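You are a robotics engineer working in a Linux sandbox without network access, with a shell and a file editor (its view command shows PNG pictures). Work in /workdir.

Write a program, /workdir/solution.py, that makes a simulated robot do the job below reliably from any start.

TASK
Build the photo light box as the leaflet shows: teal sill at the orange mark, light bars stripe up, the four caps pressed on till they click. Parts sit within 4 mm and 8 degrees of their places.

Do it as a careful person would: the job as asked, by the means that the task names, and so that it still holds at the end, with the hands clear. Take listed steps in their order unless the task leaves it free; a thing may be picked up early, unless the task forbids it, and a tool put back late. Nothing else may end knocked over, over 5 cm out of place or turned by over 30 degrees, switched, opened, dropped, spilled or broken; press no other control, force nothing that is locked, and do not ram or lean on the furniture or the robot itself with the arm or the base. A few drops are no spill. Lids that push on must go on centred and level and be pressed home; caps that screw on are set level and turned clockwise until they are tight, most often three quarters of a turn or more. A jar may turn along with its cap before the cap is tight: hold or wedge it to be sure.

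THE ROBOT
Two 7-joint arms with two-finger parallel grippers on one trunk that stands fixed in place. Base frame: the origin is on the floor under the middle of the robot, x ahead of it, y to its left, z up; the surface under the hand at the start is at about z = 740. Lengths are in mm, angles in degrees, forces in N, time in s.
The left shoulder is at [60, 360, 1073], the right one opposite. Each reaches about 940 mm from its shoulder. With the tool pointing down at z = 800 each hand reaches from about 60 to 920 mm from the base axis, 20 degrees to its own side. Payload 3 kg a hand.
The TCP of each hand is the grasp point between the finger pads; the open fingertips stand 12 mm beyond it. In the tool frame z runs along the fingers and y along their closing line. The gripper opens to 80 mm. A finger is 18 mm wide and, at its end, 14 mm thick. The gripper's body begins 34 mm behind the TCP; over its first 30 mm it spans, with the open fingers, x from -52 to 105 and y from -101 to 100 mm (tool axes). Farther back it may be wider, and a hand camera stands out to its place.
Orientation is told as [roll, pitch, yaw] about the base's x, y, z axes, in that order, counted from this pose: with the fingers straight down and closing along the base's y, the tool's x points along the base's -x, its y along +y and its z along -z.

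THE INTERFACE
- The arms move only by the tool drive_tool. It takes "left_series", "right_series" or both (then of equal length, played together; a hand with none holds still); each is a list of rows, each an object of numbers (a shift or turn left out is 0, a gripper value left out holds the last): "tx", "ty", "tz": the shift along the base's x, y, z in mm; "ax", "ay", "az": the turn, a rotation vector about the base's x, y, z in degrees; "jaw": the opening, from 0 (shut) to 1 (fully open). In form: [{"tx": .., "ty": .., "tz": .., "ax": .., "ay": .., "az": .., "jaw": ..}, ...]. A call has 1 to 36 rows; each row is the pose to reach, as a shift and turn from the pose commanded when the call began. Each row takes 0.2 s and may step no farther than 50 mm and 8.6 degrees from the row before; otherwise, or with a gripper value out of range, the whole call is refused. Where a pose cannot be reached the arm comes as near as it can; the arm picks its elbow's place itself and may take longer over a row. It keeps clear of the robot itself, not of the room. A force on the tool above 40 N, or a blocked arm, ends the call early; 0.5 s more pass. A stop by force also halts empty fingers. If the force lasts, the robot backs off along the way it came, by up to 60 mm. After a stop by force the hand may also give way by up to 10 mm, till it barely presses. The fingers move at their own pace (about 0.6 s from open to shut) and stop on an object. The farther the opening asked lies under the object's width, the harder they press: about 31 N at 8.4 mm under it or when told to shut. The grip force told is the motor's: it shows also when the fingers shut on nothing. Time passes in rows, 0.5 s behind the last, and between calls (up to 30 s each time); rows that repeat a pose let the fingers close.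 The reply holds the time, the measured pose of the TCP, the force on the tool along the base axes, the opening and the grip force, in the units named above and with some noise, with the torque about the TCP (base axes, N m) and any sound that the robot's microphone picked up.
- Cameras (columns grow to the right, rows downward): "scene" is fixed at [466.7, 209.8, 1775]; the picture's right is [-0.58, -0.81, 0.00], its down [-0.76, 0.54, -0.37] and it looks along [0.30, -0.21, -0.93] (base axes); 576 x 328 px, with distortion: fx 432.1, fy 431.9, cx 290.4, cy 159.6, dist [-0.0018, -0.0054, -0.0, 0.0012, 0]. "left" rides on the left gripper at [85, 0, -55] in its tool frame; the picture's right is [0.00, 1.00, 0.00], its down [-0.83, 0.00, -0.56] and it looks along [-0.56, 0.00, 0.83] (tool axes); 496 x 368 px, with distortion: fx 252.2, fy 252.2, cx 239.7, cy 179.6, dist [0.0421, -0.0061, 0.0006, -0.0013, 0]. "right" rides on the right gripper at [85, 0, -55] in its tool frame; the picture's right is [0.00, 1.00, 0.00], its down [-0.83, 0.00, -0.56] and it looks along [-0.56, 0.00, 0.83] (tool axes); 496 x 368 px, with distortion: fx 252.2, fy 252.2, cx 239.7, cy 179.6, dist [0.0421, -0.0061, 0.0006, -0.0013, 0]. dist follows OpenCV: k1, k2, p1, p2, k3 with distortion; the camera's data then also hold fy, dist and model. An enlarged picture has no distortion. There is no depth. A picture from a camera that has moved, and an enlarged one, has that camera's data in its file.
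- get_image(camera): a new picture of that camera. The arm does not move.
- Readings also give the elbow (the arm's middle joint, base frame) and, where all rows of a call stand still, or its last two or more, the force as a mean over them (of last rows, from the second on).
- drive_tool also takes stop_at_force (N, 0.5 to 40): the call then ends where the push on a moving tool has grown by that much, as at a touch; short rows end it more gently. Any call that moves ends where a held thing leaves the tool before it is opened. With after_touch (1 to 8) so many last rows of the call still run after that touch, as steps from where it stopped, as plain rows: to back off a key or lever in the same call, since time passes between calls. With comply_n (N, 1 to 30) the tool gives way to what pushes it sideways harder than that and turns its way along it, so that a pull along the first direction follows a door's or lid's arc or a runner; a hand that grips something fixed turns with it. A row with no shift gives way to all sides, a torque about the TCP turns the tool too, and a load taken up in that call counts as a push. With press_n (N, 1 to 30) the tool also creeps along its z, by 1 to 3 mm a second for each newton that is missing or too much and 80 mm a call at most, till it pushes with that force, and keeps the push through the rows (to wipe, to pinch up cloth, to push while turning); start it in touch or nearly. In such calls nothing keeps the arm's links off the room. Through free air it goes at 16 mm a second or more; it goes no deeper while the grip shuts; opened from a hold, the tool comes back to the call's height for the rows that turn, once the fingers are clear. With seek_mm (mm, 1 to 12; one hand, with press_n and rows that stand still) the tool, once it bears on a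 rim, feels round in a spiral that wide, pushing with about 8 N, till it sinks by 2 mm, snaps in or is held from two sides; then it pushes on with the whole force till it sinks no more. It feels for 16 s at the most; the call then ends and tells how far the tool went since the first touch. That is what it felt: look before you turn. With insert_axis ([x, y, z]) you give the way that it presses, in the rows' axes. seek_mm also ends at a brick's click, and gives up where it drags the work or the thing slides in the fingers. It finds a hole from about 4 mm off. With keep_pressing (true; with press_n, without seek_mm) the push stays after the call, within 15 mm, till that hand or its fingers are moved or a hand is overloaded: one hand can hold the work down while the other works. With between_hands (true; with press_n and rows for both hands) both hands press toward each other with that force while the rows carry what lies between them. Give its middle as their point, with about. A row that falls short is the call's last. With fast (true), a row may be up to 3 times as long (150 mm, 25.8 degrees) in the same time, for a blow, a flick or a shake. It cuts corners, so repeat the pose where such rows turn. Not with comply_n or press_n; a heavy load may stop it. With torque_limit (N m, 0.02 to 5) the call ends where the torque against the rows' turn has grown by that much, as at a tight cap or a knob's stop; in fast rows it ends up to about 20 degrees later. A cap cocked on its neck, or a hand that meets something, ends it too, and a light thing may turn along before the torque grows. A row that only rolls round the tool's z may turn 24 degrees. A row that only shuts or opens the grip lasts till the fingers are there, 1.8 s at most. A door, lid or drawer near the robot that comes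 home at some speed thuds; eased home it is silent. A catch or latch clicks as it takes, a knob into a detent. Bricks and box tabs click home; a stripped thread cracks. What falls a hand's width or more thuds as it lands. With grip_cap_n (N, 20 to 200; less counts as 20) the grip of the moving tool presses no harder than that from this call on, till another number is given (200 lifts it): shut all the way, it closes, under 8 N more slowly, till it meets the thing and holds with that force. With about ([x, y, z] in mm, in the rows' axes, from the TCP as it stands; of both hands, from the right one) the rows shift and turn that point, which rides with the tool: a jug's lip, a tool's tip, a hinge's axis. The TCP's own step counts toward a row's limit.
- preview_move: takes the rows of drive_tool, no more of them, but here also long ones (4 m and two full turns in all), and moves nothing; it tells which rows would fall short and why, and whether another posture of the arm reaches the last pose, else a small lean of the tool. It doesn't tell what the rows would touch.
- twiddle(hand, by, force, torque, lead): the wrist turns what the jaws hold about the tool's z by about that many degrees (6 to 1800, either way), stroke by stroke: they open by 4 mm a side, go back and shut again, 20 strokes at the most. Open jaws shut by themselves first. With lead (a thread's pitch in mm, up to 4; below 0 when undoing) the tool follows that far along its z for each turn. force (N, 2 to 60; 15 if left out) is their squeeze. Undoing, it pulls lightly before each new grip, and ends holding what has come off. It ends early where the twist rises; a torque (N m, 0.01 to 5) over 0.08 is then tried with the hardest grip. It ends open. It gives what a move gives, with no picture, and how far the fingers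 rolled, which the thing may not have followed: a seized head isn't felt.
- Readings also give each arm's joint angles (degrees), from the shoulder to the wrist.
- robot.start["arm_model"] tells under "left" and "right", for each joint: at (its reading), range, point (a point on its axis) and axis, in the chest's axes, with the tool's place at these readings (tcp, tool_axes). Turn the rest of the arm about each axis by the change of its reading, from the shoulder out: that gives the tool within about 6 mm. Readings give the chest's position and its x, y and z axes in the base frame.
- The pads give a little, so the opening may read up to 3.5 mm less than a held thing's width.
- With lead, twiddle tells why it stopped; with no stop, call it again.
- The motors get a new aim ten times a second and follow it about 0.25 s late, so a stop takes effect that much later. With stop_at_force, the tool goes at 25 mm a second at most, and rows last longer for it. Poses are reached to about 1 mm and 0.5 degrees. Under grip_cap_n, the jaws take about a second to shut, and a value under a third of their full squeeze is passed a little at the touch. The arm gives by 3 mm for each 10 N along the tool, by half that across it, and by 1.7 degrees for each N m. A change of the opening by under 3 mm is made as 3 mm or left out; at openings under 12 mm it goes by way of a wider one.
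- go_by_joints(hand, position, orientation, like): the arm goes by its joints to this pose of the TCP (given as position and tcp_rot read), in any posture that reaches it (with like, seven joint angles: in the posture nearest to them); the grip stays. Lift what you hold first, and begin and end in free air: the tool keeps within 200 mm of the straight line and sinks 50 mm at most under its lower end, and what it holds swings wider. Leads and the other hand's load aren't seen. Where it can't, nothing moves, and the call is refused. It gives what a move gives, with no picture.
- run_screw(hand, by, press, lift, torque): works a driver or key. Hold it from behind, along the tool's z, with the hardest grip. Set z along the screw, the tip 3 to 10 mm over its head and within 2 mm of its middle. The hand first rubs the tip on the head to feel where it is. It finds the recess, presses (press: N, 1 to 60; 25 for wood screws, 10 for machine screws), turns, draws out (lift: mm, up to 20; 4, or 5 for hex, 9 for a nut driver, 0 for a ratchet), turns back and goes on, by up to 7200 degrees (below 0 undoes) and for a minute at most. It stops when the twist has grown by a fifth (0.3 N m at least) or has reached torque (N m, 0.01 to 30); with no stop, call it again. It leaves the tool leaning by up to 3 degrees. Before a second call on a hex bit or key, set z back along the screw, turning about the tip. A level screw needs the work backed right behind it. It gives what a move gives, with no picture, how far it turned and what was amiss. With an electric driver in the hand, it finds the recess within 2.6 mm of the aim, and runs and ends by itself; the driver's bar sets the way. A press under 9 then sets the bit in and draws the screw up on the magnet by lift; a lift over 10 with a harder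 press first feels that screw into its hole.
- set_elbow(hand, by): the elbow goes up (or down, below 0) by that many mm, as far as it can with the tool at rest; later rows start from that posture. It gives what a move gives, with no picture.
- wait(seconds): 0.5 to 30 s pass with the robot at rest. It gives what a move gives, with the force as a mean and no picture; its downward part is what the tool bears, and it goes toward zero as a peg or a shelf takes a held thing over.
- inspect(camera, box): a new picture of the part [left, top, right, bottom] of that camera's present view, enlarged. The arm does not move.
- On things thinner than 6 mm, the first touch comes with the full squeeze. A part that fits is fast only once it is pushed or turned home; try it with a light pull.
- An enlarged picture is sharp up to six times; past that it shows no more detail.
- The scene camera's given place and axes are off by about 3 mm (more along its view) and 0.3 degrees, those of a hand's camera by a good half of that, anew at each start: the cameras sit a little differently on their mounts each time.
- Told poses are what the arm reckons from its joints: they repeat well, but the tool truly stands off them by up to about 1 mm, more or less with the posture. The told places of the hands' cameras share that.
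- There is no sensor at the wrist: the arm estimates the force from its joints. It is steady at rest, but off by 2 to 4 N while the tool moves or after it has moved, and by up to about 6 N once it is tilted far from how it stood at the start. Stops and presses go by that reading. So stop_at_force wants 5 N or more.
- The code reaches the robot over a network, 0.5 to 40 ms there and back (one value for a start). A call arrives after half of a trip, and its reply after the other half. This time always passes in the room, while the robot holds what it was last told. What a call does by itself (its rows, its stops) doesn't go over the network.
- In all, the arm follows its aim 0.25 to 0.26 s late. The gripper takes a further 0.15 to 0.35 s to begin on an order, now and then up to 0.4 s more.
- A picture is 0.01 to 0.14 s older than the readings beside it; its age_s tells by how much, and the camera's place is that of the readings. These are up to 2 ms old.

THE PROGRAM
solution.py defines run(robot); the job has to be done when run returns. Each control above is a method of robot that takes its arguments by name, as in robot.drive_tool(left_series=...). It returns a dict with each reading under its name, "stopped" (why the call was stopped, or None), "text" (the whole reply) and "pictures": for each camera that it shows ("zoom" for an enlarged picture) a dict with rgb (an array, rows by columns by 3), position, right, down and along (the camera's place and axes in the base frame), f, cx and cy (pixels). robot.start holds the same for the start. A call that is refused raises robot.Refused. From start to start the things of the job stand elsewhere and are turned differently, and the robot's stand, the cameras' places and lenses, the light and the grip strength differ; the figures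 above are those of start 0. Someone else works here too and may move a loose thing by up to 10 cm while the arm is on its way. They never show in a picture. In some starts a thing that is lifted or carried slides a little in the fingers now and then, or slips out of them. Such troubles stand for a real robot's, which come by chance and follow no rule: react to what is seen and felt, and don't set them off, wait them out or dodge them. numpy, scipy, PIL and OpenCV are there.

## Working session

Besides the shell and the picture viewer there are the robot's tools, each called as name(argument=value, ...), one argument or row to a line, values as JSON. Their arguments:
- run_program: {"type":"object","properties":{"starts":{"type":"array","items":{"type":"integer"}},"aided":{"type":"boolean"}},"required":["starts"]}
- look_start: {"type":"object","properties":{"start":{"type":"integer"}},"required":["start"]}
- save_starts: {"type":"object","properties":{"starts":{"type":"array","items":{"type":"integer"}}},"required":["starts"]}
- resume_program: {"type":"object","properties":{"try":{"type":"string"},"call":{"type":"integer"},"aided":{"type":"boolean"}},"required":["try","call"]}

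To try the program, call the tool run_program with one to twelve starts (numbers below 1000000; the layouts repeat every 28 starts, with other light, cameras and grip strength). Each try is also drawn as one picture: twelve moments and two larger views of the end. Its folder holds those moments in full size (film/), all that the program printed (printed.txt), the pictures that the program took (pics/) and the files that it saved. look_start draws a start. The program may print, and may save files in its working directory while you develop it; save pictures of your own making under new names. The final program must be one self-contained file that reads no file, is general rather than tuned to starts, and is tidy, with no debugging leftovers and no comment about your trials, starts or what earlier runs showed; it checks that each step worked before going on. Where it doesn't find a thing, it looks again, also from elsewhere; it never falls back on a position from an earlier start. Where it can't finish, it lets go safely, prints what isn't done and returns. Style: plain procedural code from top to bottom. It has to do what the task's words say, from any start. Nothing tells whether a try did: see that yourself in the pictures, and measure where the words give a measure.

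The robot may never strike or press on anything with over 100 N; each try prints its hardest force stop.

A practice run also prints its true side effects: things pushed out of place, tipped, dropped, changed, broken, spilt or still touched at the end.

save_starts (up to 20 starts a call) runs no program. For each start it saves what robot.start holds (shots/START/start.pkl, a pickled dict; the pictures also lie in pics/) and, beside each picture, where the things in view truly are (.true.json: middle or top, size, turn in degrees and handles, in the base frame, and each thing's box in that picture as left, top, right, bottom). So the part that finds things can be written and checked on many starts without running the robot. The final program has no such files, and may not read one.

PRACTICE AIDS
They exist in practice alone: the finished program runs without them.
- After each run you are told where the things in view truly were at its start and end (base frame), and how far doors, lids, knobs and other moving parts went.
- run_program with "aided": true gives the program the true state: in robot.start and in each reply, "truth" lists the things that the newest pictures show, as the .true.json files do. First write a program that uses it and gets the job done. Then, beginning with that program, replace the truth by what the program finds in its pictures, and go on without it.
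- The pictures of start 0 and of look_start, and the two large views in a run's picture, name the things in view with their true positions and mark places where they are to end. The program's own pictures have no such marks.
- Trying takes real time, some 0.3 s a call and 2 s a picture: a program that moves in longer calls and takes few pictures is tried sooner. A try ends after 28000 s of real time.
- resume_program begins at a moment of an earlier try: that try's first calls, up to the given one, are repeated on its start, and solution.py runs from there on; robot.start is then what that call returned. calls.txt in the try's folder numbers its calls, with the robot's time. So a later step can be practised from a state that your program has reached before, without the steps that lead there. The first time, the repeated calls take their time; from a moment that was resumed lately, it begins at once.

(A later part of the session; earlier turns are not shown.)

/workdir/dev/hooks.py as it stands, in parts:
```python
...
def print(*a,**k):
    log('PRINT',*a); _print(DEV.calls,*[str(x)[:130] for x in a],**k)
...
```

run_program(
  starts=[3024,3025,3026,3027,3028,3029,3030,3031,3032,3033,3034,3035],
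)

```text
start 3024: the program ran to its end; ended at 918 s after 771 calls; force stops 0; side effects: none; picture: runs/082_start3024/film.png
truly, at the start (base frame, mm): light box base middle [710.0, -37.0, 762.0], turned -98.0 degrees; show plinth middle [743.0, 143.0, 759.0], turned 163.0 degrees; grooved post middle [872.0, 124.0, 827.0], turned -92.0 degrees; grooved post middle [855.0, -198.0, 827.0], turned -90.0 degrees; grooved post middle [802.0, 126.0, 827.0], turned -92.0 degrees; grooved post middle [785.0, -198.0, 827.0], turned -90.0 degrees; backdrop panel middle [880.0, 291.0, 800.0], turned -92.0 degrees; diffuser panel middle [825.0, 293.0, 800.0], turned -92.0 degrees; diffuser panel middle [770.0, 295.0, 800.0], turned -92.0 degrees; front sill middle [718.0, 296.0, 762.0], turned -92.0 degrees; side rail middle [669.0, 277.0, 760.0], turned -92.0 degrees; light bar middle [647.0, -310.0, 761.0], turned -90.0 degrees; side rail middle [617.0, 279.0, 760.0], turned -92.0 degrees; light bar middle [595.0, -310.0, 761.0], turned -90.0 degrees; diffuser roof middle [812.0, -355.0, 761.0], turned -90.0 degrees; corner cap middle [772.0, -233.0, 755.0], turned -12.0 degrees
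truly, at the end (base frame, mm): light box base middle [666.0, -17.0, 762.0], turned -98.0 degrees; show plinth middle [666.0, -18.0, 783.0], turned 104.0 degrees; grooved post middle [582.0, -81.0, 826.0], turned -98.0 degrees; grooved post middle [602.0, 67.0, 825.0], turned -8.0 degrees; grooved post middle [750.0, 47.0, 825.0], turned -98.0 degrees; grooved post middle [730.0, -102.0, 826.0], turned -98.0 degrees; backdrop panel middle [741.0, -28.0, 824.0], turned -98.0 degrees; diffuser panel middle [656.0, -92.0, 824.0], turned -8.0 degrees; diffuser panel middle [677.0, 57.0, 824.0], turned -8.0 degrees; front sill middle [592.0, -7.0, 786.0], turned -98.0 degrees; side rail middle [656.0, -92.0, 882.0], turned -8.0 degrees; light bar middle [591.0, -7.0, 891.0], turned -98.0 degrees; side rail middle [676.0, 57.0, 882.0], turned -8.0 degrees; light bar middle [740.0, -28.0, 891.0], turned -98.0 degrees; diffuser roof middle [666.0, -18.0, 894.0], turned -98.0 degrees; corner cap middle [582.0, -81.0, 903.0], turned -47.0 degrees
The light box is built.

start 3025: the program ran to its end; ended at 927 s after 759 calls; force stops 0; side effects: none; picture: runs/082_start3025/film.png
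truly, at the start (base frame, mm): light box base middle [746.0, -94.0, 762.0], turned -93.0 degrees; show plinth middle [694.0, 134.0, 759.0], turned 72.0 degrees; grooved post middle [831.0, 92.0, 827.0], turned -96.0 degrees; grooved post middle [832.0, -254.0, 827.0], turned -91.0 degrees; grooved post middle [762.0, 99.0, 827.0], turned -96.0 degrees; grooved post middle [762.0, -252.0, 827.0], turned -91.0 degrees; backdrop panel middle [852.0, 257.0, 800.0], turned -96.0 degrees; diffuser panel middle [797.0, 263.0, 800.0], turned -96.0 degrees; diffuser panel middle [742.0, 269.0, 800.0], turned -96.0 degrees; front sill middle [691.0, 275.0, 762.0], turned -96.0 degrees; side rail middle [641.0, 259.0, 760.0], turned -96.0 degrees; light bar middle [621.0, -361.0, 761.0], turned -91.0 degrees; side rail middle [589.0, 265.0, 760.0], turned -96.0 degrees; light bar middle [569.0, -360.0, 761.0], turned -91.0 degrees; diffuser roof middle [785.0, -410.0, 761.0], turned -91.0 degrees; corner cap middle [724.0, -300.0, 755.0], turned -151.0 degrees
truly, at the end (base frame, mm): light box base middle [631.0, -31.0, 762.0], turned -97.0 degrees; show plinth middle [631.0, -31.0, 783.0], turned 38.0 degrees; grooved post middle [547.0, -96.0, 825.0], turned -97.0 degrees; grooved post middle [565.0, 52.0, 825.0], turned -7.0 degrees; grooved post middle [714.0, 34.0, 825.0], turned -97.0 degrees; backdrop panel middle [706.0, -40.0, 824.0], turned -97.0 degrees; diffuser panel middle [622.0, -106.0, 824.0], turned -7.0 degrees; diffuser panel middle [640.0, 43.0, 824.0], turned -7.0 degrees; front sill middle [557.0, -22.0, 786.0], turned -97.0 degrees; side rail middle [622.0, -106.0, 882.0], turned -7.0 degrees; light bar middle [556.0, -22.0, 891.0], turned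 -97.0 degrees; side rail middle [640.0, 43.0, 882.0], turned -7.0 degrees; light bar middle [705.0, -40.0, 891.0], turned -97.0 degrees; diffuser roof middle [631.0, -31.0, 894.0], turned -96.0 degrees; corner cap middle [547.0, -96.0, 903.0], turned -88.0 degrees; corner cap middle [565.0, 52.0, 903.0], turned 95.0 degrees
The light box is built.

start 3026: the program ran to its end; ended at 915 s after 760 calls; force stops 0; side effects: none; picture: runs/082_start3026/film.png
truly, at the start (base frame, mm): light box base middle [696.0, -91.0, 762.0], turned -92.0 degrees; show plinth middle [724.0, 110.0, 759.0], turned -58.0 degrees; grooved post middle [871.0, 81.0, 827.0], turned -85.0 degrees; grooved post middle [849.0, -256.0, 827.0], turned -86.0 degrees; grooved post middle [802.0, 75.0, 827.0], turned -85.0 degrees; grooved post middle [779.0, -261.0, 827.0], turned -86.0 degrees; backdrop panel middle [859.0, 248.0, 800.0], turned -85.0 degrees; diffuser panel middle [804.0, 243.0, 800.0], turned -85.0 degrees; diffuser panel middle [749.0, 238.0, 800.0], turned -85.0 degrees; front sill middle [697.0, 234.0, 762.0], turned -85.0 degrees; side rail middle [651.0, 208.0, 760.0], turned -85.0 degrees; light bar middle [649.0, -381.0, 761.0], turned -86.0 degrees; side rail middle [600.0, 204.0, 760.0], turned -85.0 degrees; light bar middle [597.0, -385.0, 761.0], turned -86.0 degrees; diffuser roof middle [816.0, -416.0, 761.0], turned -86.0 degrees; corner cap middle [816.0, -268.0, 755.0], turned 20.0 degrees
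truly, at the end (base frame, mm): light box base middle [646.0, -87.0, 762.0], turned -93.0 degrees; show plinth middle [647.0, -87.0, 783.0], turned -16.0 degrees; grooved post middle [576.0, -8.0, 826.0], turned -93.0 degrees; grooved post middle [726.0, -17.0, 826.0], turned -93.0 degrees; grooved post middle [567.0, -158.0, 825.0], turned -93.0 degrees; backdrop panel middle [722.0, -91.0, 824.0], turned -93.0 degrees; diffuser panel middle [642.0, -162.0, 824.0], turned -3.0 degrees; diffuser panel middle [651.0, -12.0, 824.0], turned -3.0 degrees; front sill middle [572.0, -83.0, 786.0], turned -93.0 degrees; side rail middle [651.0, -12.0, 882.0], turned -3.0 degrees; light bar middle [571.0, -83.0, 891.0], turned 86.0 degrees; side rail middle [641.0, -162.0, 882.0], turned -3.0 degrees; light bar middle [721.0, -92.0, 891.0], turned 86.0 degrees; diffuser roof middle [646.0, -88.0, 894.0], turned -93.0 degrees; corner cap middle [567.0, -158.0, 903.0], turned 56.0 degrees; corner cap middle [576.0, -8.0, 903.0], turned -25.0 degrees
The light box is built.

start 3027: the program ran to its end; ended at 939 s after 786 calls; force stops 0; side effects: none; picture: runs/082_start3027/film.png
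truly, at the start (base frame, mm): light box base middle [700.0, -91.0, 762.0], turned -99.0 degrees; show plinth middle [722.0, 94.0, 759.0], turned -90.0 degrees; grooved post middle [872.0, 82.0, 827.0], turned -90.0 degrees; grooved post middle [832.0, -260.0, 827.0], turned -84.0 degrees; grooved post middle [802.0, 82.0, 827.0], turned -90.0 degrees; grooved post middle [762.0, -267.0, 827.0], turned -84.0 degrees; backdrop panel middle [874.0, 249.0, 800.0], turned -90.0 degrees; diffuser panel middle [819.0, 249.0, 800.0], turned -90.0 degrees; diffuser panel middle [764.0, 249.0, 800.0], turned -90.0 degrees; front sill middle [711.0, 249.0, 762.0], turned -90.0 degrees; side rail middle [663.0, 227.0, 760.0], turned -90.0 degrees; light bar middle [637.0, -393.0, 761.0], turned -84.0 degrees; side rail middle [611.0, 227.0, 760.0], turned -90.0 degrees; light bar middle [585.0, -399.0, 761.0], turned -84.0 degrees; diffuser roof middle [806.0, -421.0, 761.0], turned -84.0 degrees; corner cap middle [753.0, -303.0, 755.0], turned 2.0 degrees
truly, at the end (base frame, mm): light box base middle [634.0, -65.0, 762.0], turned -101.0 degrees; show plinth middle [635.0, -65.0, 783.0], turned -141.0 degrees; grooved post middle [546.0, -124.0, 826.0], turned -101.0 degrees; grooved post middle [693.0, -153.0, 826.0], turned -101.0 degrees; grooved post middle [576.0, 23.0, 825.0], turned -101.0 degrees; grooved post middle [723.0, -6.0, 825.0], turned -101.0 degrees; backdrop panel middle [709.0, -80.0, 824.0], turned -101.0 degrees; diffuser panel middle [620.0, -139.0, 824.0], turned -11.0 degrees; diffuser panel middle [650.0, 9.0, 824.0], turned -11.0 degrees; front sill middle [561.0, -50.0, 786.0], turned -101.0 degrees; side rail middle [620.0, -138.0,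 882.0], turned -11.0 degrees; light bar middle [561.0, -51.0, 891.0], turned 79.0 degrees; side rail middle [649.0, 9.0, 882.0], turned -11.0 degrees; light bar middle [708.0, -80.0, 891.0], turned 79.0 degrees; diffuser roof middle [635.0, -65.0, 894.0], turned -101.0 degrees; corner cap middle [547.0, -124.0, 903.0], turned -52.0 degrees
The light box is built.

start 3028: the program ran to its end; ended at 920 s after 776 calls; force stops 0; side effects: none; picture: runs/082_start3028/film.png
truly, at the start (base frame, mm): light box base middle [709.0, -96.0, 762.0], turned -89.0 degrees; show plinth middle [569.0, 108.0, 757.0], turned -92.0 degrees; grooved post middle [856.0, 73.0, 827.0], turned -94.0 degrees; grooved post middle [855.0, -248.0, 827.0], turned -90.0 degrees; grooved post middle [786.0, 78.0, 827.0], turned -94.0 degrees; grooved post middle [785.0, -248.0, 827.0], turned -90.0 degrees; backdrop panel middle [869.0, 240.0, 800.0], turned -94.0 degrees; diffuser panel middle [814.0, 243.0, 800.0], turned -94.0 degrees; diffuser panel middle [760.0, 247.0, 800.0], turned -94.0 degrees; front sill middle [708.0, 250.0, 762.0], turned -94.0 degrees; side rail middle [658.0, 232.0, 760.0], turned -94.0 degrees; light bar middle [647.0, -360.0, 761.0], turned -90.0 degrees; side rail middle [606.0, 236.0, 760.0], turned -94.0 degrees; light bar middle [595.0, -360.0, 761.0], turned -90.0 degrees; diffuser roof middle [812.0, -405.0, 761.0], turned -90.0 degrees; corner cap middle [753.0, -284.0, 755.0], turned -142.0 degrees
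truly, at the end (base frame, mm): light box base middle [657.0, -60.0, 762.0], turned -91.0 degrees; show plinth middle [657.0, -61.0, 783.0], turned -125.0 degrees; grooved post middle [583.0, 15.0, 826.0], turned -91.0 degrees; grooved post middle [733.0, 14.0, 826.0], turned -91.0 degrees; grooved post middle [581.0, -135.0, 825.0], turned -91.0 degrees; grooved post middle [731.0, -136.0, 825.0], turned -91.0 degrees; backdrop panel middle [732.0, -61.0, 824.0], turned -91.0 degrees; diffuser panel middle [658.0, 15.0, 824.0], turned -1.0 degrees; diffuser panel middle [656.0, -135.0, 824.0], turned -1.0 degrees; front sill middle [582.0, -60.0, 786.0], turned -90.0 degrees; side rail middle [658.0, 14.0, 882.0], turned -1.0 degrees; light bar middle [582.0, -60.0, 891.0], turned -91.0 degrees; side rail middle [656.0, -135.0, 882.0], turned 0.0 degrees; light bar middle [732.0, -61.0, 891.0], turned 89.0 degrees; diffuser roof middle [657.0, -60.0, 894.0], turned -90.0 degrees; corner cap middle [581.0, -135.0, 903.0], turned -102.0 degrees
The light box is built.

start 3029: the program ran to its end; ended at 919 s after 778 calls; force stops 0; side effects: none; picture: runs/082_start3029/film.png
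truly, at the start (base frame, mm): light box base middle [649.0, 391.0, 762.0], turned -40.0 degrees; show plinth middle [500.0, 494.0, 759.0], turned -51.0 degrees; grooved post middle [623.0, 580.0, 827.0], turned -51.0 degrees; grooved post middle [863.0, 352.0, 827.0], turned -50.0 degrees; grooved post middle [569.0, 535.0, 827.0], turned -51.0 degrees; grooved post middle [810.0, 307.0, 827.0], turned -50.0 degrees; backdrop panel middle [518.0, 710.0, 800.0], turned -51.0 degrees; diffuser panel middle [476.0, 675.0, 800.0], turned -51.0 degrees; diffuser panel middle [434.0, 640.0, 800.0], turned -51.0 degrees; front sill middle [393.0, 607.0, 762.0], turned -51.0 degrees; side rail middle [370.0, 560.0, 760.0], turned -51.0 degrees; light bar middle [777.0, 132.0, 761.0], turned -50.0 degrees; side rail middle [330.0, 527.0, 760.0], turned -51.0 degrees; light bar middle [737.0, 99.0, 761.0], turned -50.0 degrees; diffuser roof middle [932.0, 205.0, 761.0], turned -50.0 degrees; corner cap middle [798.0, 246.0, 755.0], turned -46.0 degrees
truly, at the end (base frame, mm): light box base middle [649.0, 391.0, 762.0], turned -40.0 degrees; grooved post middle [755.0, 400.0, 825.0], turned -130.0 degrees; grooved post middle [544.0, 383.0, 825.0], turned -130.0 degrees; grooved post middle [658.0, 285.0, 825.0], turned -130.0 degrees; backdrop panel middle [699.0, 448.0, 824.0], turned -40.0 degrees; diffuser panel middle [592.0, 440.0, 824.0], turned 49.0 degrees; diffuser panel middle [706.0, 343.0, 824.0], turned 49.0 degrees; front sill middle [601.0, 334.0, 786.0], turned -40.0 degrees; side rail middle [592.0, 440.0, 882.0], turned 49.0 degrees; light bar middle [601.0, 335.0, 891.0], turned -41.0 degrees; side rail middle [707.0, 342.0, 882.0], turned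 50.0 degrees; light bar middle [698.0, 448.0, 891.0], turned -40.0 degrees; diffuser roof middle [649.0, 391.0, 894.0], turned -40.0 degrees; corner cap middle [755.0, 400.0, 903.0], turned -31.0 degrees; corner cap middle [641.0, 497.0, 903.0], turned -67.0 degrees; corner cap middle [658.0, 285.0, 903.0], turned 147.0 degrees
The light box is built.

start 3030: the program ran to its end; ended at 987 s after 826 calls; force stops 0; side effects: none; picture: runs/082_start3030/film.png
truly, at the start (base frame, mm): light box base middle [745.0, -36.0, 762.0], turned 82.0 degrees; show plinth middle [746.0, 156.0, 759.0], turned -93.0 degrees; grooved post middle [895.0, 136.0, 827.0], turned -93.0 degrees; grooved post middle [905.0, -198.0, 827.0], turned -90.0 degrees; grooved post middle [825.0, 140.0, 827.0], turned -93.0 degrees; grooved post middle [835.0, -198.0, 827.0], turned -90.0 degrees; backdrop panel middle [906.0, 303.0, 800.0], turned -93.0 degrees; diffuser panel middle [852.0, 306.0, 800.0], turned -93.0 degrees; diffuser panel middle [797.0, 309.0, 800.0], turned -93.0 degrees; front sill middle [745.0, 312.0, 762.0], turned -93.0 degrees; side rail middle [695.0, 294.0, 760.0], turned -93.0 degrees; light bar middle [697.0, -310.0, 761.0], turned -90.0 degrees; side rail middle [643.0, 296.0, 760.0], turned -93.0 degrees; light bar middle [645.0, -310.0, 761.0], turned -90.0 degrees; diffuser roof middle [862.0, -355.0, 761.0], turned -90.0 degrees; corner cap middle [792.0, -197.0, 755.0], turned 179.0 degrees
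truly, at the end (base frame, mm): light box base middle [701.0, -1.0, 762.0], turned 81.0 degrees; show plinth middle [702.0, -1.0, 783.0], turned -132.0 degrees; grooved post middle [616.0, -63.0, 825.0], turned -99.0 degrees; grooved post middle [639.0, 85.0, 825.0], turned -9.0 degrees; grooved post middle [787.0, 62.0, 825.0], turned -99.0 degrees; grooved post middle [764.0, -86.0, 826.0], turned -99.0 degrees; backdrop panel middle [627.0, 11.0, 824.0], turned -99.0 degrees; diffuser panel middle [690.0, -74.0, 824.0], turned -9.0 degrees; diffuser panel middle [713.0, 73.0, 824.0], turned -9.0 degrees; front sill middle [775.0, -12.0, 786.0], turned 81.0 degrees; side rail middle [690.0, -75.0, 882.0], turned -9.0 degrees; light bar middle [627.0, 11.0, 891.0], turned -99.0 degrees; side rail middle [713.0, 74.0, 882.0], turned -9.0 degrees; light bar middle [775.0, -12.0, 891.0], turned -99.0 degrees; diffuser roof middle [701.0, 0.0, 894.0], turned -99.0 degrees; corner cap middle [616.0, -63.0, 903.0], turned -134.0 degrees
Trying again: the plinth is not where it was.
The light box is built.

start 3031: the program ran to its end; ended at 1348 s after 1051 calls; force stops 0; side effects: none; picture: runs/082_start3031/film.png
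truly, at the start (base frame, mm): light box base middle [764.0, -91.0, 762.0], turned -92.0 degrees; show plinth middle [578.0, 97.0, 759.0], turned 112.0 degrees; grooved post middle [829.0, 71.0, 827.0], turned -96.0 degrees; grooved post middle [856.0, -262.0, 827.0], turned -91.0 degrees; grooved post middle [759.0, 78.0, 827.0], turned -96.0 degrees; grooved post middle [786.0, -261.0, 827.0], turned -91.0 degrees; backdrop panel middle [848.0, 237.0, 800.0], turned -96.0 degrees; diffuser panel middle [793.0, 242.0, 800.0], turned -96.0 degrees; diffuser panel middle [739.0, 248.0, 800.0], turned -96.0 degrees; front sill middle [687.0, 253.0, 762.0], turned -96.0 degrees; side rail middle [637.0, 237.0, 760.0], turned -96.0 degrees; light bar middle [646.0, -370.0, 761.0], turned -91.0 degrees; side rail middle [585.0, 242.0, 760.0], turned -96.0 degrees; light bar middle [594.0, -369.0, 761.0], turned -91.0 degrees; diffuser roof middle [810.0, -418.0, 761.0], turned -91.0 degrees; corner cap middle [725.0, -279.0, 755.0], turned 95.0 degrees
truly, at the end (base frame, mm): light box base middle [617.0, -52.0, 762.0], turned -94.0 degrees; show plinth middle [617.0, -52.0, 783.0], turned 80.0 degrees; grooved post middle [548.0, 29.0, 825.0], turned -94.0 degrees; grooved post middle [537.0, -121.0, 826.0], turned -94.0 degrees; grooved post middle [687.0, -132.0, 826.0], turned -94.0 degrees; backdrop panel middle [692.0, -57.0, 824.0], turned -94.0 degrees; diffuser panel middle [623.0, 23.0, 824.0], turned -4.0 degrees; diffuser panel middle [612.0, -127.0, 824.0], turned -4.0 degrees; front sill middle [543.0, -46.0, 786.0], turned -94.0 degrees; side rail middle [612.0, -126.0, 882.0], turned -4.0 degrees; light bar middle [542.0, -45.0, 891.0], turned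 86.0 degrees; side rail middle [623.0, 23.0, 882.0], turned 176.0 degrees; light bar middle [692.0, -57.0, 891.0], turned 86.0 degrees; diffuser roof middle [616.0, -51.0, 894.0], turned -94.0 degrees; corner cap middle [687.0, -132.0, 903.0], turned 49.0 degrees; corner cap middle [548.0, 29.0, 903.0], turned -49.0 degrees
Trying again: the post slipped out of the fingers.
Trying again: the rail slipped out of the fingers.
Trying again: the cap slipped out of the fingers.
Trying again: the roof did not go in.
The light box is built.

start 3032: the program ran to its end; ended at 947 s after 820 calls; force stops 0; side effects: none; picture: runs/082_start3032/film.png
truly, at the start (base frame, mm): light box base middle [757.0, -51.0, 762.0], turned -85.0 degrees; show plinth middle [676.0, 154.0, 759.0], turned 60.0 degrees; grooved post middle [889.0, 131.0, 827.0], turned -96.0 degrees; grooved post middle [886.0, -200.0, 827.0], turned -88.0 degrees; grooved post middle [819.0, 138.0, 827.0], turned -96.0 degrees; grooved post middle [816.0, -203.0, 827.0], turned -88.0 degrees; backdrop panel middle [908.0, 297.0, 800.0], turned -96.0 degrees; diffuser panel middle [853.0, 302.0, 800.0], turned -96.0 degrees; diffuser panel middle [798.0, 308.0, 800.0], turned -96.0 degrees; front sill middle [747.0, 313.0, 762.0], turned -96.0 degrees; side rail middle [697.0, 297.0, 760.0], turned -96.0 degrees; light bar middle [683.0, -321.0, 761.0], turned -88.0 degrees; side rail middle [645.0, 303.0, 760.0], turned -96.0 degrees; light bar middle [631.0, -323.0, 761.0], turned -88.0 degrees; diffuser roof middle [850.0, -358.0, 761.0], turned -88.0 degrees; corner cap middle [752.0, -241.0, 755.0], turned 60.0 degrees
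truly, at the end (base frame, mm): light box base middle [694.0, -5.0, 762.0], turned -86.0 degrees; show plinth middle [694.0, -5.0, 783.0], turned 77.0 degrees; grooved post middle [613.0, 64.0, 826.0], turned -86.0 degrees; grooved post middle [624.0, -85.0, 825.0], turned -86.0 degrees; grooved post middle [774.0, -74.0, 825.0], turned -86.0 degrees; backdrop panel middle [769.0, 0.0, 824.0], turned 94.0 degrees; diffuser panel middle [689.0, 69.0, 824.0], turned -176.0 degrees; diffuser panel middle [700.0, -79.0, 824.0], turned -176.0 degrees; front sill middle [619.0, -10.0, 786.0], turned 94.0 degrees; side rail middle [699.0, -80.0, 882.0], turned 5.0 degrees; light bar middle [768.0, 1.0, 891.0], turned -86.0 degrees; side rail middle [688.0, 70.0, 882.0], turned -176.0 degrees; light bar middle [618.0, -11.0, 891.0], turned -86.0 degrees; diffuser roof middle [693.0, -5.0, 894.0], turned -86.0 degrees; corner cap middle [624.0, -85.0, 903.0], turned 85.0 degrees; corner cap middle [614.0, 65.0, 903.0], turned -45.0 degrees
Trying again: the roof is not where it was.
The light box is built.

start 3033: the program ran to its end; ended at 913 s after 753 calls; force stops 0; side effects: none; picture: runs/082_start3033/film.png
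truly, at the start (base frame, mm): light box base middle [758.0, -90.0, 762.0], turned 88.0 degrees; show plinth middle [591.0, 69.0, 757.0], turned 59.0 degrees; grooved post middle [879.0, 72.0, 827.0], turned -88.0 degrees; grooved post middle [846.0, -251.0, 827.0], turned -91.0 degrees; grooved post middle [809.0, 70.0, 827.0], turned -88.0 degrees; grooved post middle [776.0, -249.0, 827.0], turned -91.0 degrees; backdrop panel middle [875.0, 239.0, 800.0], turned -88.0 degrees; diffuser panel middle [820.0, 237.0, 800.0], turned -88.0 degrees; diffuser panel middle [765.0, 235.0, 800.0], turned -88.0 degrees; front sill middle [713.0, 233.0, 762.0], turned -88.0 degrees; side rail middle [666.0, 210.0, 760.0], turned -88.0 degrees; light bar middle [635.0, -358.0, 761.0], turned -91.0 degrees; side rail middle [614.0, 208.0, 760.0], turned -88.0 degrees; light bar middle [583.0, -356.0, 761.0], turned -91.0 degrees; diffuser roof middle [794.0, -486.0, 757.0], turned -85.0 degrees; corner cap middle [708.0, -292.0, 755.0], turned -91.0 degrees
truly, at the end (base frame, mm): light box base middle [634.0, -77.0, 762.0], turned 80.0 degrees; show plinth middle [634.0, -76.0, 783.0], turned 26.0 degrees; grooved post middle [548.0, -138.0, 826.0], turned -100.0 degrees; grooved post middle [696.0, -163.0, 826.0], turned -100.0 degrees; grooved post middle [573.0, 10.0, 825.0], turned -100.0 degrees; grooved post middle [721.0, -15.0, 825.0], turned -100.0 degrees; backdrop panel middle [561.0, -64.0, 824.0], turned -100.0 degrees; diffuser panel middle [622.0, -151.0, 824.0], turned -10.0 degrees; diffuser panel middle [648.0, -3.0, 824.0], turned -10.0 degrees; front sill middle [708.0, -90.0, 786.0], turned 80.0 degrees; side rail middle [622.0, -151.0, 882.0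], turned -10.0 degrees; light bar middle [560.0, -64.0, 891.0], turned -100.0 degrees; side rail middle [647.0, -3.0, 882.0], turned -10.0 degrees; light bar middle [708.0, -90.0, 891.0], turned -100.0 degrees; diffuser roof middle [634.0, -76.0, 894.0], turned 81.0 degrees; corner cap middle [548.0, -138.0, 903.0], turned -61.0 degrees
The light box is built.

start 3034: the program ran to its end; ended at 920 s after 776 calls; force stops 0; side effects: none; picture: runs/082_start3034/film.png
truly, at the start (base frame, mm): light box base middle [690.0, 19.0, 762.0], turned -94.0 degrees; show plinth middle [563.0, 235.0, 758.0], turned 74.0 degrees; grooved post middle [844.0, 193.0, 827.0], turned -96.0 degrees; grooved post middle [838.0, -160.0, 827.0], turned -87.0 degrees; grooved post middle [774.0, 201.0, 827.0], turned -96.0 degrees; grooved post middle [768.0, -163.0, 827.0], turned -87.0 degrees; backdrop panel middle [864.0, 359.0, 800.0], turned -96.0 degrees; diffuser panel middle [809.0, 365.0, 800.0], turned -96.0 degrees; diffuser panel middle [754.0, 371.0, 800.0], turned -96.0 degrees; front sill middle [702.0, 376.0, 762.0], turned -96.0 degrees; side rail middle [652.0, 361.0, 760.0], turned -96.0 degrees; light bar middle [636.0, -282.0, 761.0], turned -87.0 degrees; side rail middle [601.0, 366.0, 760.0], turned -96.0 degrees; light bar middle [584.0, -285.0, 761.0], turned -87.0 degrees; diffuser roof middle [803.0, -319.0, 761.0], turned -87.0 degrees; corner cap middle [703.0, -211.0, 755.0], turned -22.0 degrees
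truly, at the end (base frame, mm): light box base middle [650.0, 2.0, 762.0], turned -95.0 degrees; show plinth middle [650.0, 1.0, 783.0], turned 25.0 degrees; grooved post middle [582.0, 83.0, 825.0], turned -95.0 degrees; grooved post middle [569.0, -67.0, 826.0], turned -95.0 degrees; grooved post middle [731.0, 70.0, 825.0], turned -95.0 degrees; grooved post middle [718.0, -80.0, 825.0], turned -95.0 degrees; backdrop panel middle [725.0, -5.0, 824.0], turned 85.0 degrees; diffuser panel middle [644.0, -73.0, 824.0], turned 175.0 degrees; diffuser panel middle [656.0, 76.0, 824.0], turned 175.0 degrees; front sill middle [576.0, 7.0, 786.0], turned 85.0 degrees; side rail middle [643.0, -73.0, 882.0], turned 175.0 degrees; light bar middle [575.0, 8.0, 891.0], turned -95.0 degrees; side rail middle [657.0, 77.0, 882.0], turned 175.0 degrees; light bar middle [725.0, -5.0, 891.0], turned -95.0 degrees; diffuser roof middle [650.0, 2.0, 894.0], turned -95.0 degrees; corner cap middle [718.0, -80.0, 903.0], turned -34.0 degrees
The light box is built.

start 3035: the program ran to its end; ended at 1049 s after 840 calls; force stops 0; side effects: none; picture: runs/082_start3035/film.png
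truly, at the start (base frame, mm): light box base middle [753.0, -151.0, 762.0], turned -92.0 degrees; show plinth middle [575.0, 65.0, 757.0], turned 37.0 degrees; grooved post middle [862.0, 33.0, 827.0], turned -95.0 degrees; grooved post middle [861.0, -305.0, 827.0], turned -90.0 degrees; grooved post middle [792.0, 39.0, 827.0], turned -95.0 degrees; grooved post middle [791.0, -306.0, 827.0], turned -90.0 degrees; backdrop panel middle [877.0, 200.0, 800.0], turned -95.0 degrees; diffuser panel middle [822.0, 204.0, 800.0], turned -95.0 degrees; diffuser panel middle [767.0, 208.0, 800.0], turned -95.0 degrees; front sill middle [715.0, 212.0, 762.0], turned -95.0 degrees; side rail middle [666.0, 195.0, 760.0], turned -95.0 degrees; light bar middle [653.0, -418.0, 761.0], turned -90.0 degrees; side rail middle [614.0, 199.0, 760.0], turned -95.0 degrees; light bar middle [601.0, -418.0, 761.0], turned -90.0 degrees; diffuser roof middle [818.0, -463.0, 761.0], turned -90.0 degrees; corner cap middle [708.0, -318.0, 755.0], turned -90.0 degrees
truly, at the end (base frame, mm): light box base middle [650.0, -92.0, 762.0], turned -94.0 degrees; show plinth middle [651.0, -92.0, 783.0], turned 25.0 degrees; grooved post middle [581.0, -12.0, 825.0], turned -94.0 degrees; grooved post middle [730.0, -22.0, 825.0], turned -94.0 degrees; grooved post middle [570.0, -161.0, 825.0], turned -94.0 degrees; grooved post middle [720.0, -172.0, 825.0], turned -94.0 degrees; backdrop panel middle [726.0, -98.0, 824.0], turned -94.0 degrees; diffuser panel middle [656.0, -18.0, 824.0], turned -4.0 degrees; diffuser panel middle [646.0, -167.0, 824.0], turned -4.0 degrees; front sill middle [575.0, -87.0, 786.0], turned -94.0 degrees; side rail middle [655.0, -17.0, 882.0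], turned -4.0 degrees; light bar middle [575.0, -86.0, 891.0], turned 86.0 degrees; side rail middle [645.0, -167.0, 882.0], turned -4.0 degrees; light bar middle [725.0, -97.0, 891.0], turned 86.0 degrees; diffuser roof middle [650.0, -91.0, 894.0], turned -94.0 degrees; corner cap middle [581.0, -12.0, 903.0], turned -46.0 degrees
Trying again: the bar slipped out of the fingers.
The light box is built.
```

```bash
cd /workdir; cat dev/ends.py; python3 dev/ends.py 082; ls runs/082_start3031; cat runs/082_start3031/printed.txt | tail -12 | cut -c1-300
```

```text
import sys,glob,cv2,numpy as np,os
ims=[]
for d in sorted(glob.glob(f'/workdir/runs/{sys.argv[1]}_*'),key=lambda d:int(d.split('start')[-1])):
    f=sorted(glob.glob(d+'/pics/*.png'),key=lambda f:int(os.path.basename(f).split('_')[0]))[-1]
    im=cv2.resize(cv2.imread(f),(496,368)); cv2.putText(im,d.split('_')[-1]+' '+os.path.basename(f),(4,16),0,0.55,(255,0,255),2); ims.append(im)
n=4; ims+=[ims[0]*0]*(-len(ims)%n)
cv2.imwrite('/tmp/e.png',np.vstack([np.hstack(ims[i:i+n]) for i in range(0,len(ims),n)]))
calls.txt
film
film.png
pics
printed.txt
solution.py
Trying again: the post slipped out of the fingers.
Trying again: the rail slipped out of the fingers.
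Trying again: the cap slipped out of the fingers.
Trying again: the roof did not go in.
The light box is built.
```

View /tmp/e.png

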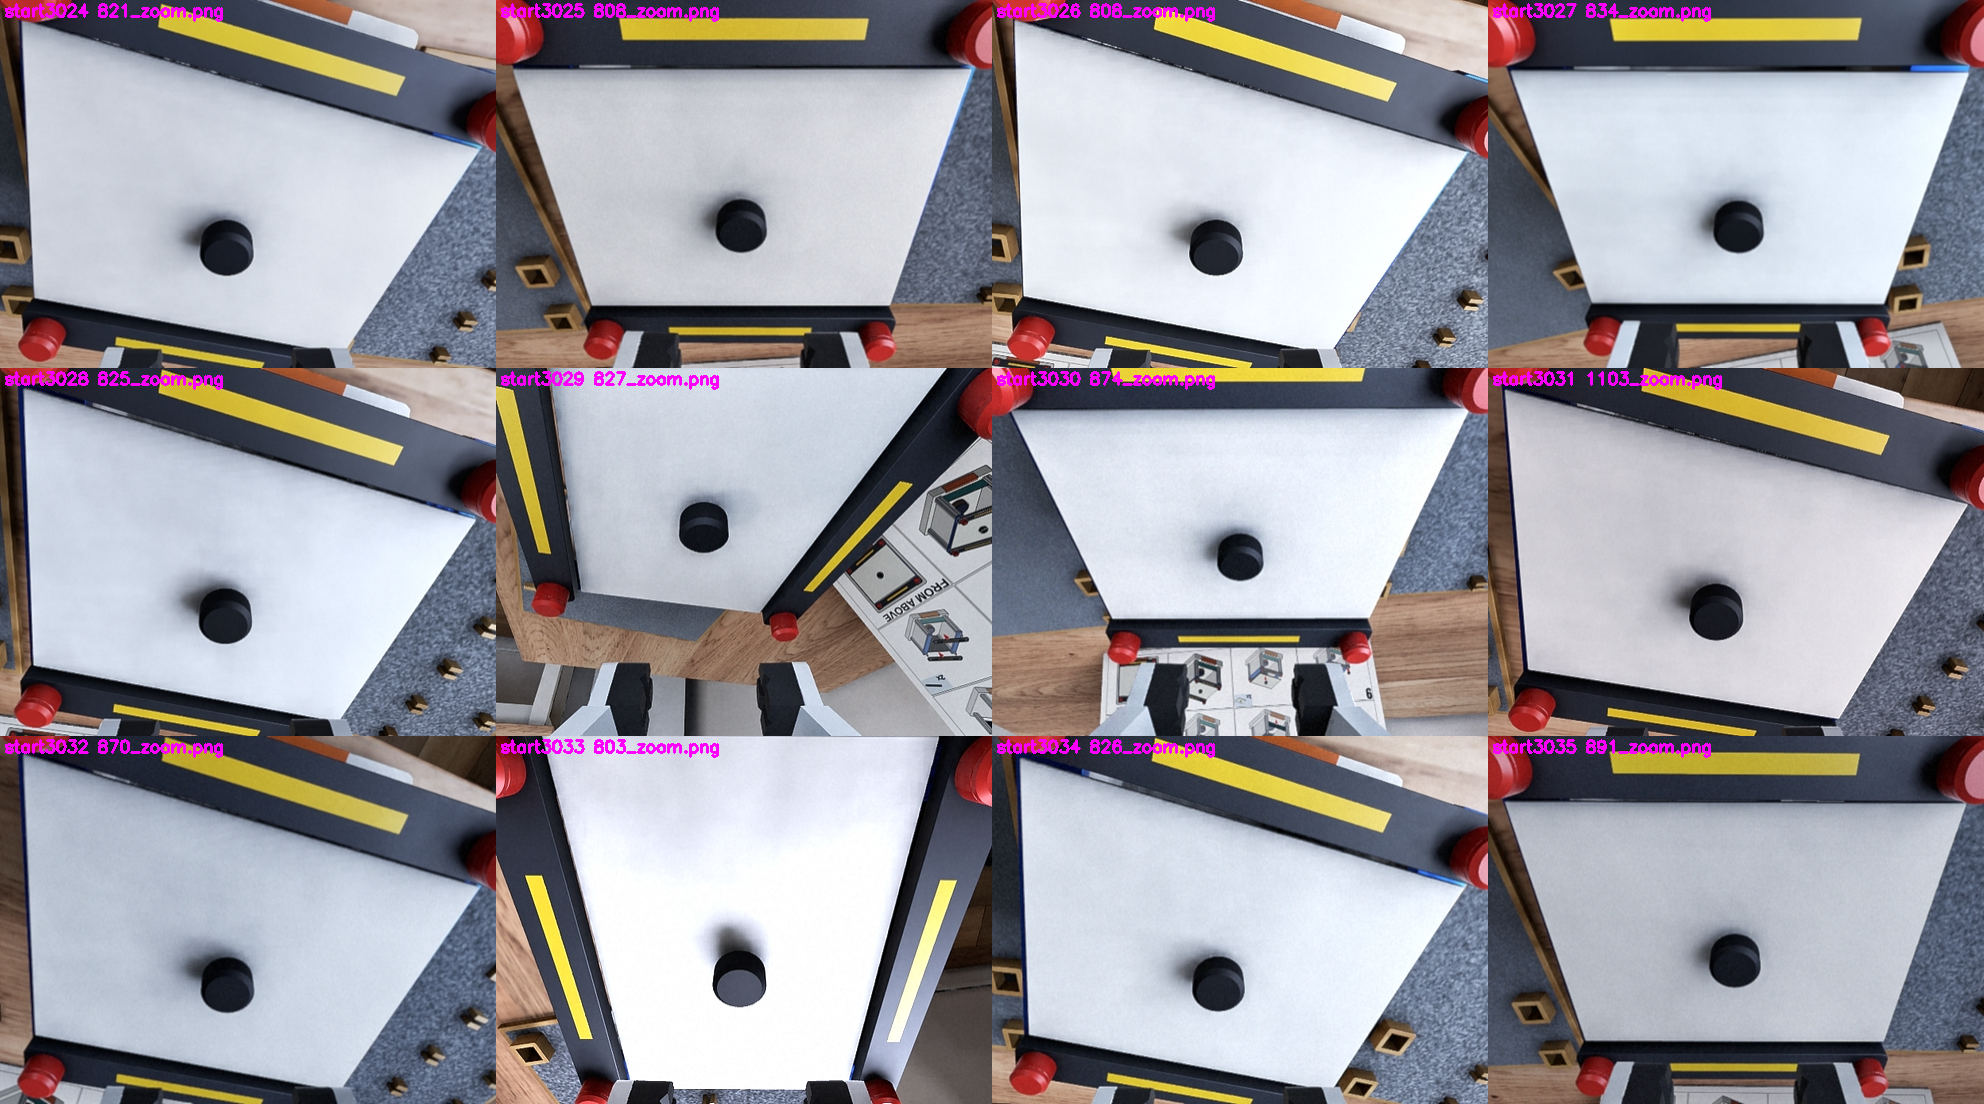

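```bash
cd /workdir; ls runs/082_start3024/film; python3 - <<'E'
import cv2,glob,numpy as np
ds=sorted(glob.glob('/workdir/runs/082_*'))
im=cv2.imread(ds[0]+'/film.png'); print(im.shape)
for f in sorted(glob.glob(ds[0]+'/film/*')): print(f, cv2.imread(f).shape)
E
grep -c "snap\|click" runs/082_start*/calls.txt; head -3 runs/082_start3024/calls.txt
```

```text
00_0s.png
01_40s.png
02_80s.png
03_113s.png
04_161s.png
05_224s.png
06_310s.png
07_433s.png
08_596s.png
09_700s.png
10_819s.png
11_918s.png
(1000, 1280, 3)
/workdir/runs/082_start3024/film/00_0s.png (400, 640, 3)
/workdir/runs/082_start3024/film/01_40s.png (400, 640, 3)
/workdir/runs/082_start3024/film/02_80s.png (400, 640, 3)
/workdir/runs/082_start3024/film/03_113s.png (400, 640, 3)
/workdir/runs/082_start3024/film/04_161s.png (400, 640, 3)
/workdir/runs/082_start3024/film/05_224s.png (400, 640, 3)
/workdir/runs/082_start3024/film/06_310s.png (400, 640, 3)
/workdir/runs/082_start3024/film/07_433s.png (400, 640, 3)
/workdir/runs/082_start3024/film/08_596s.png (400, 640, 3)
/workdir/runs/082_start3024/film/09_700s.png (400, 640, 3)
/workdir/runs/082_start3024/film/10_819s.png (400, 640, 3)
/workdir/runs/082_start3024/film/11_918s.png (400, 640, 3)
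runs/082_start3024/calls.txt:0
runs/082_start3025/calls.txt:0
runs/082_start3026/calls.txt:0
runs/082_start3027/calls.txt:0
runs/082_start3028/calls.txt:0
runs/082_start3029/calls.txt:0
runs/082_start3030/calls.txt:0
runs/082_start3031/calls.txt:0
runs/082_start3032/calls.txt:0
runs/082_start3033/calls.txt:0
runs/082_start3034/calls.txt:0
runs/082_start3035/calls.txt:0
1 0.0 s preview_move
2 2.4 s drive_tool
3 2.4 s preview_move
```

View /workdir/runs/082_start3031/film.png

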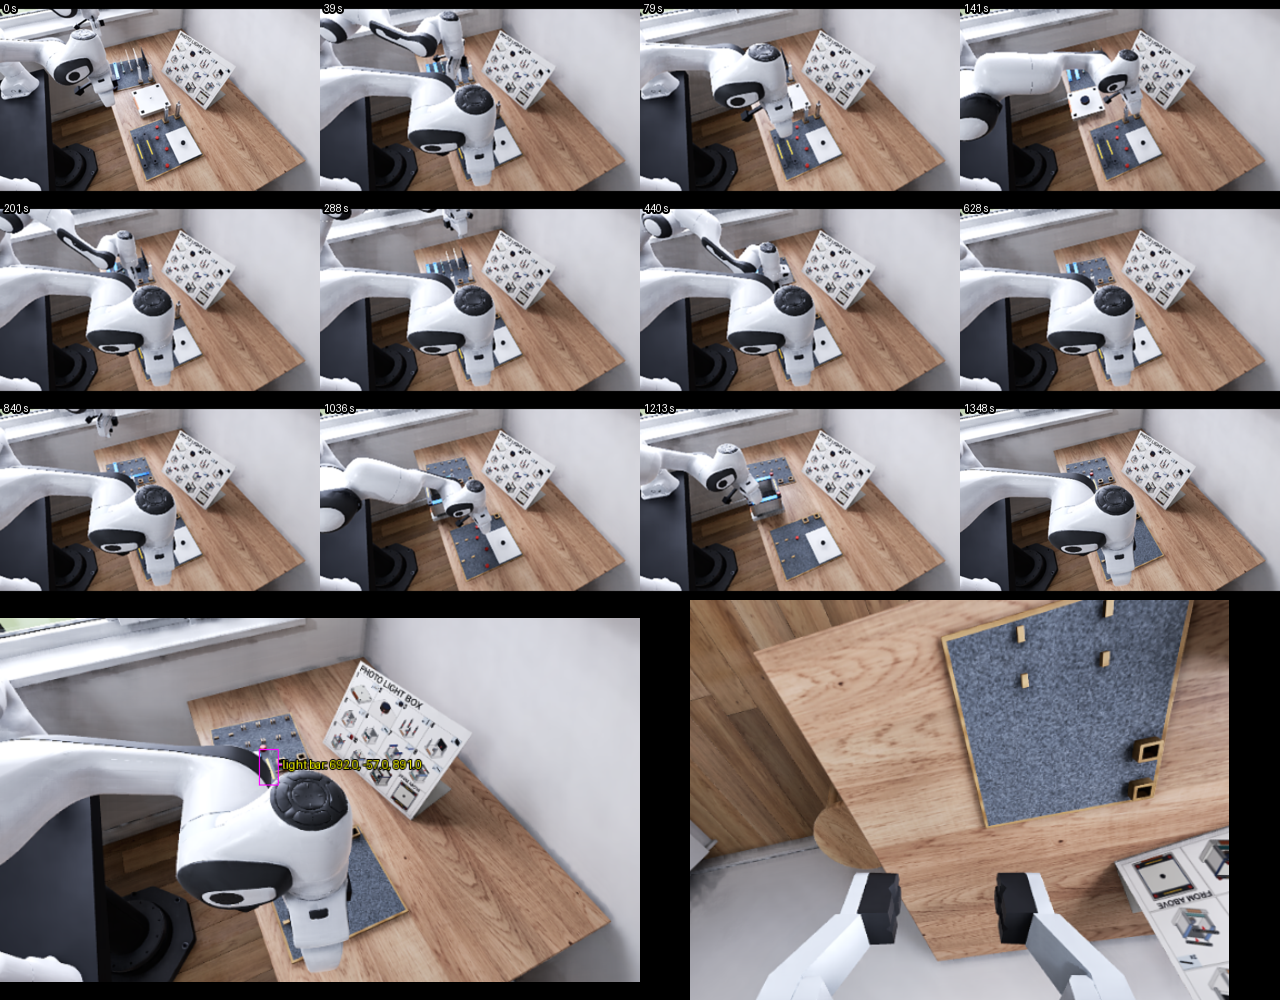

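```bash
cd /workdir; cat > dev/caps.py <<'E'
import sys,glob,cv2,numpy as np,os
ims=[]
for d in sorted(glob.glob(f'/workdir/runs/{sys.argv[1]}_*'),key=lambda d:int(d.split('start')[-1])):
    fs=sorted(glob.glob(d+'/pics/*.png'),key=lambda f:int(os.path.basename(f).split('_')[0]))[-20:]
    best=None
    for f in fs:
        im=cv2.resize(cv2.imread(f),(496,368)); h=cv2.cvtColor(im,cv2.COLOR_BGR2HSV)
        m=(((h[...,0]<5)|(h[...,0]>170))&(h[...,1]>130)&(h[...,2]>80)).astype(np.uint8)
        m=cv2.morphologyEx(m,cv2.MORPH_CLOSE,np.ones((7,7)))
        n,_,st,c=cv2.connectedComponentsWithStats(m); k=st[1:,4]>150
        sc=(min(k.sum(),4), np.ptp(c[1:][k],axis=0).prod() if k.any() else 0)
        if best is None or sc>best[0]: best=(sc,im,f)
    _,im,f=best; cv2.putText(im,d.split('_')[-1]+' '+os.path.basename(f),(4,16),0,0.55,(255,0,255),2); ims.append(im)
n=4; ims+=[ims[0]*0]*(-len(ims)%n)
cv2.imwrite('/tmp/e.png',np.vstack([np.hstack(ims[i:i+n]) for i in range(0,len(ims),n)]))
E
python3 dev/caps.py 082
```

```text
(no output)
```

View /tmp/e.png

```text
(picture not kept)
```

```bash
cd /workdir; ls -la --time-style=full-iso /tmp/e.png; ls runs/082_start3024/pics | grep png | sort -n | tail -24 | tr '\n' ' '; ls runs/082_start3024/pics | wc -l
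```

```text
-rw-r--r-- 1 agent agent 3261100 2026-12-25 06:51:23.913184304 +0000 /tmp/e.png
726_zoom.png 739_zoom.png 743_zoom.png 749_zoom.png 752_zoom.png 756_zoom.png 760_zoom.png 763_zoom.png 776_zoom.png 783_zoom.png 784_zoom.png 785_zoom.png 786_zoom.png 790_zoom.png 791_zoom.png 792_zoom.png 793_zoom.png 797_zoom.png 803_right.png 806_right.png 807_zoom.png 810_right.png 811_zoom.png 821_zoom.png 406
```

```bash
cd /workdir; cat > dev/caps.py <<'E'
import sys,glob,cv2,numpy as np,os
rows=[]
for d in sorted(glob.glob(f'/workdir/runs/{sys.argv[1]}_*'),key=lambda d:int(d.split('start')[-1])):
    fs=sorted(glob.glob(d+'/pics/*.png'),key=lambda f:int(os.path.basename(f).split('_')[0]))
    ns=[int(os.path.basename(f).split('_')[0]) for f in fs]
    ks=[k for k in range(len(ns)-3) if ns[k+3]-ns[k]==3]
    k=ks[-1]
    ims=[cv2.resize(cv2.imread(f),(330,245)) for f in fs[k+1:k+4]]
    cv2.putText(ims[0],d.split('_')[-1]+' '+str(ns[k]),(4,16),0,0.55,(255,0,255),2); rows.append(np.hstack(ims))
rows+=[rows[0]*0]*(len(rows)%2)
cv2.imwrite('/tmp/caps.png',np.vstack([np.hstack(rows[i:i+2]) for i in range(0,len(rows),2)]))
E
python3 dev/caps.py 082; ls -la /tmp/caps.png
```

```text
-rw-r--r-- 1 agent agent 5001868 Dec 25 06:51 /tmp/caps.png
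```

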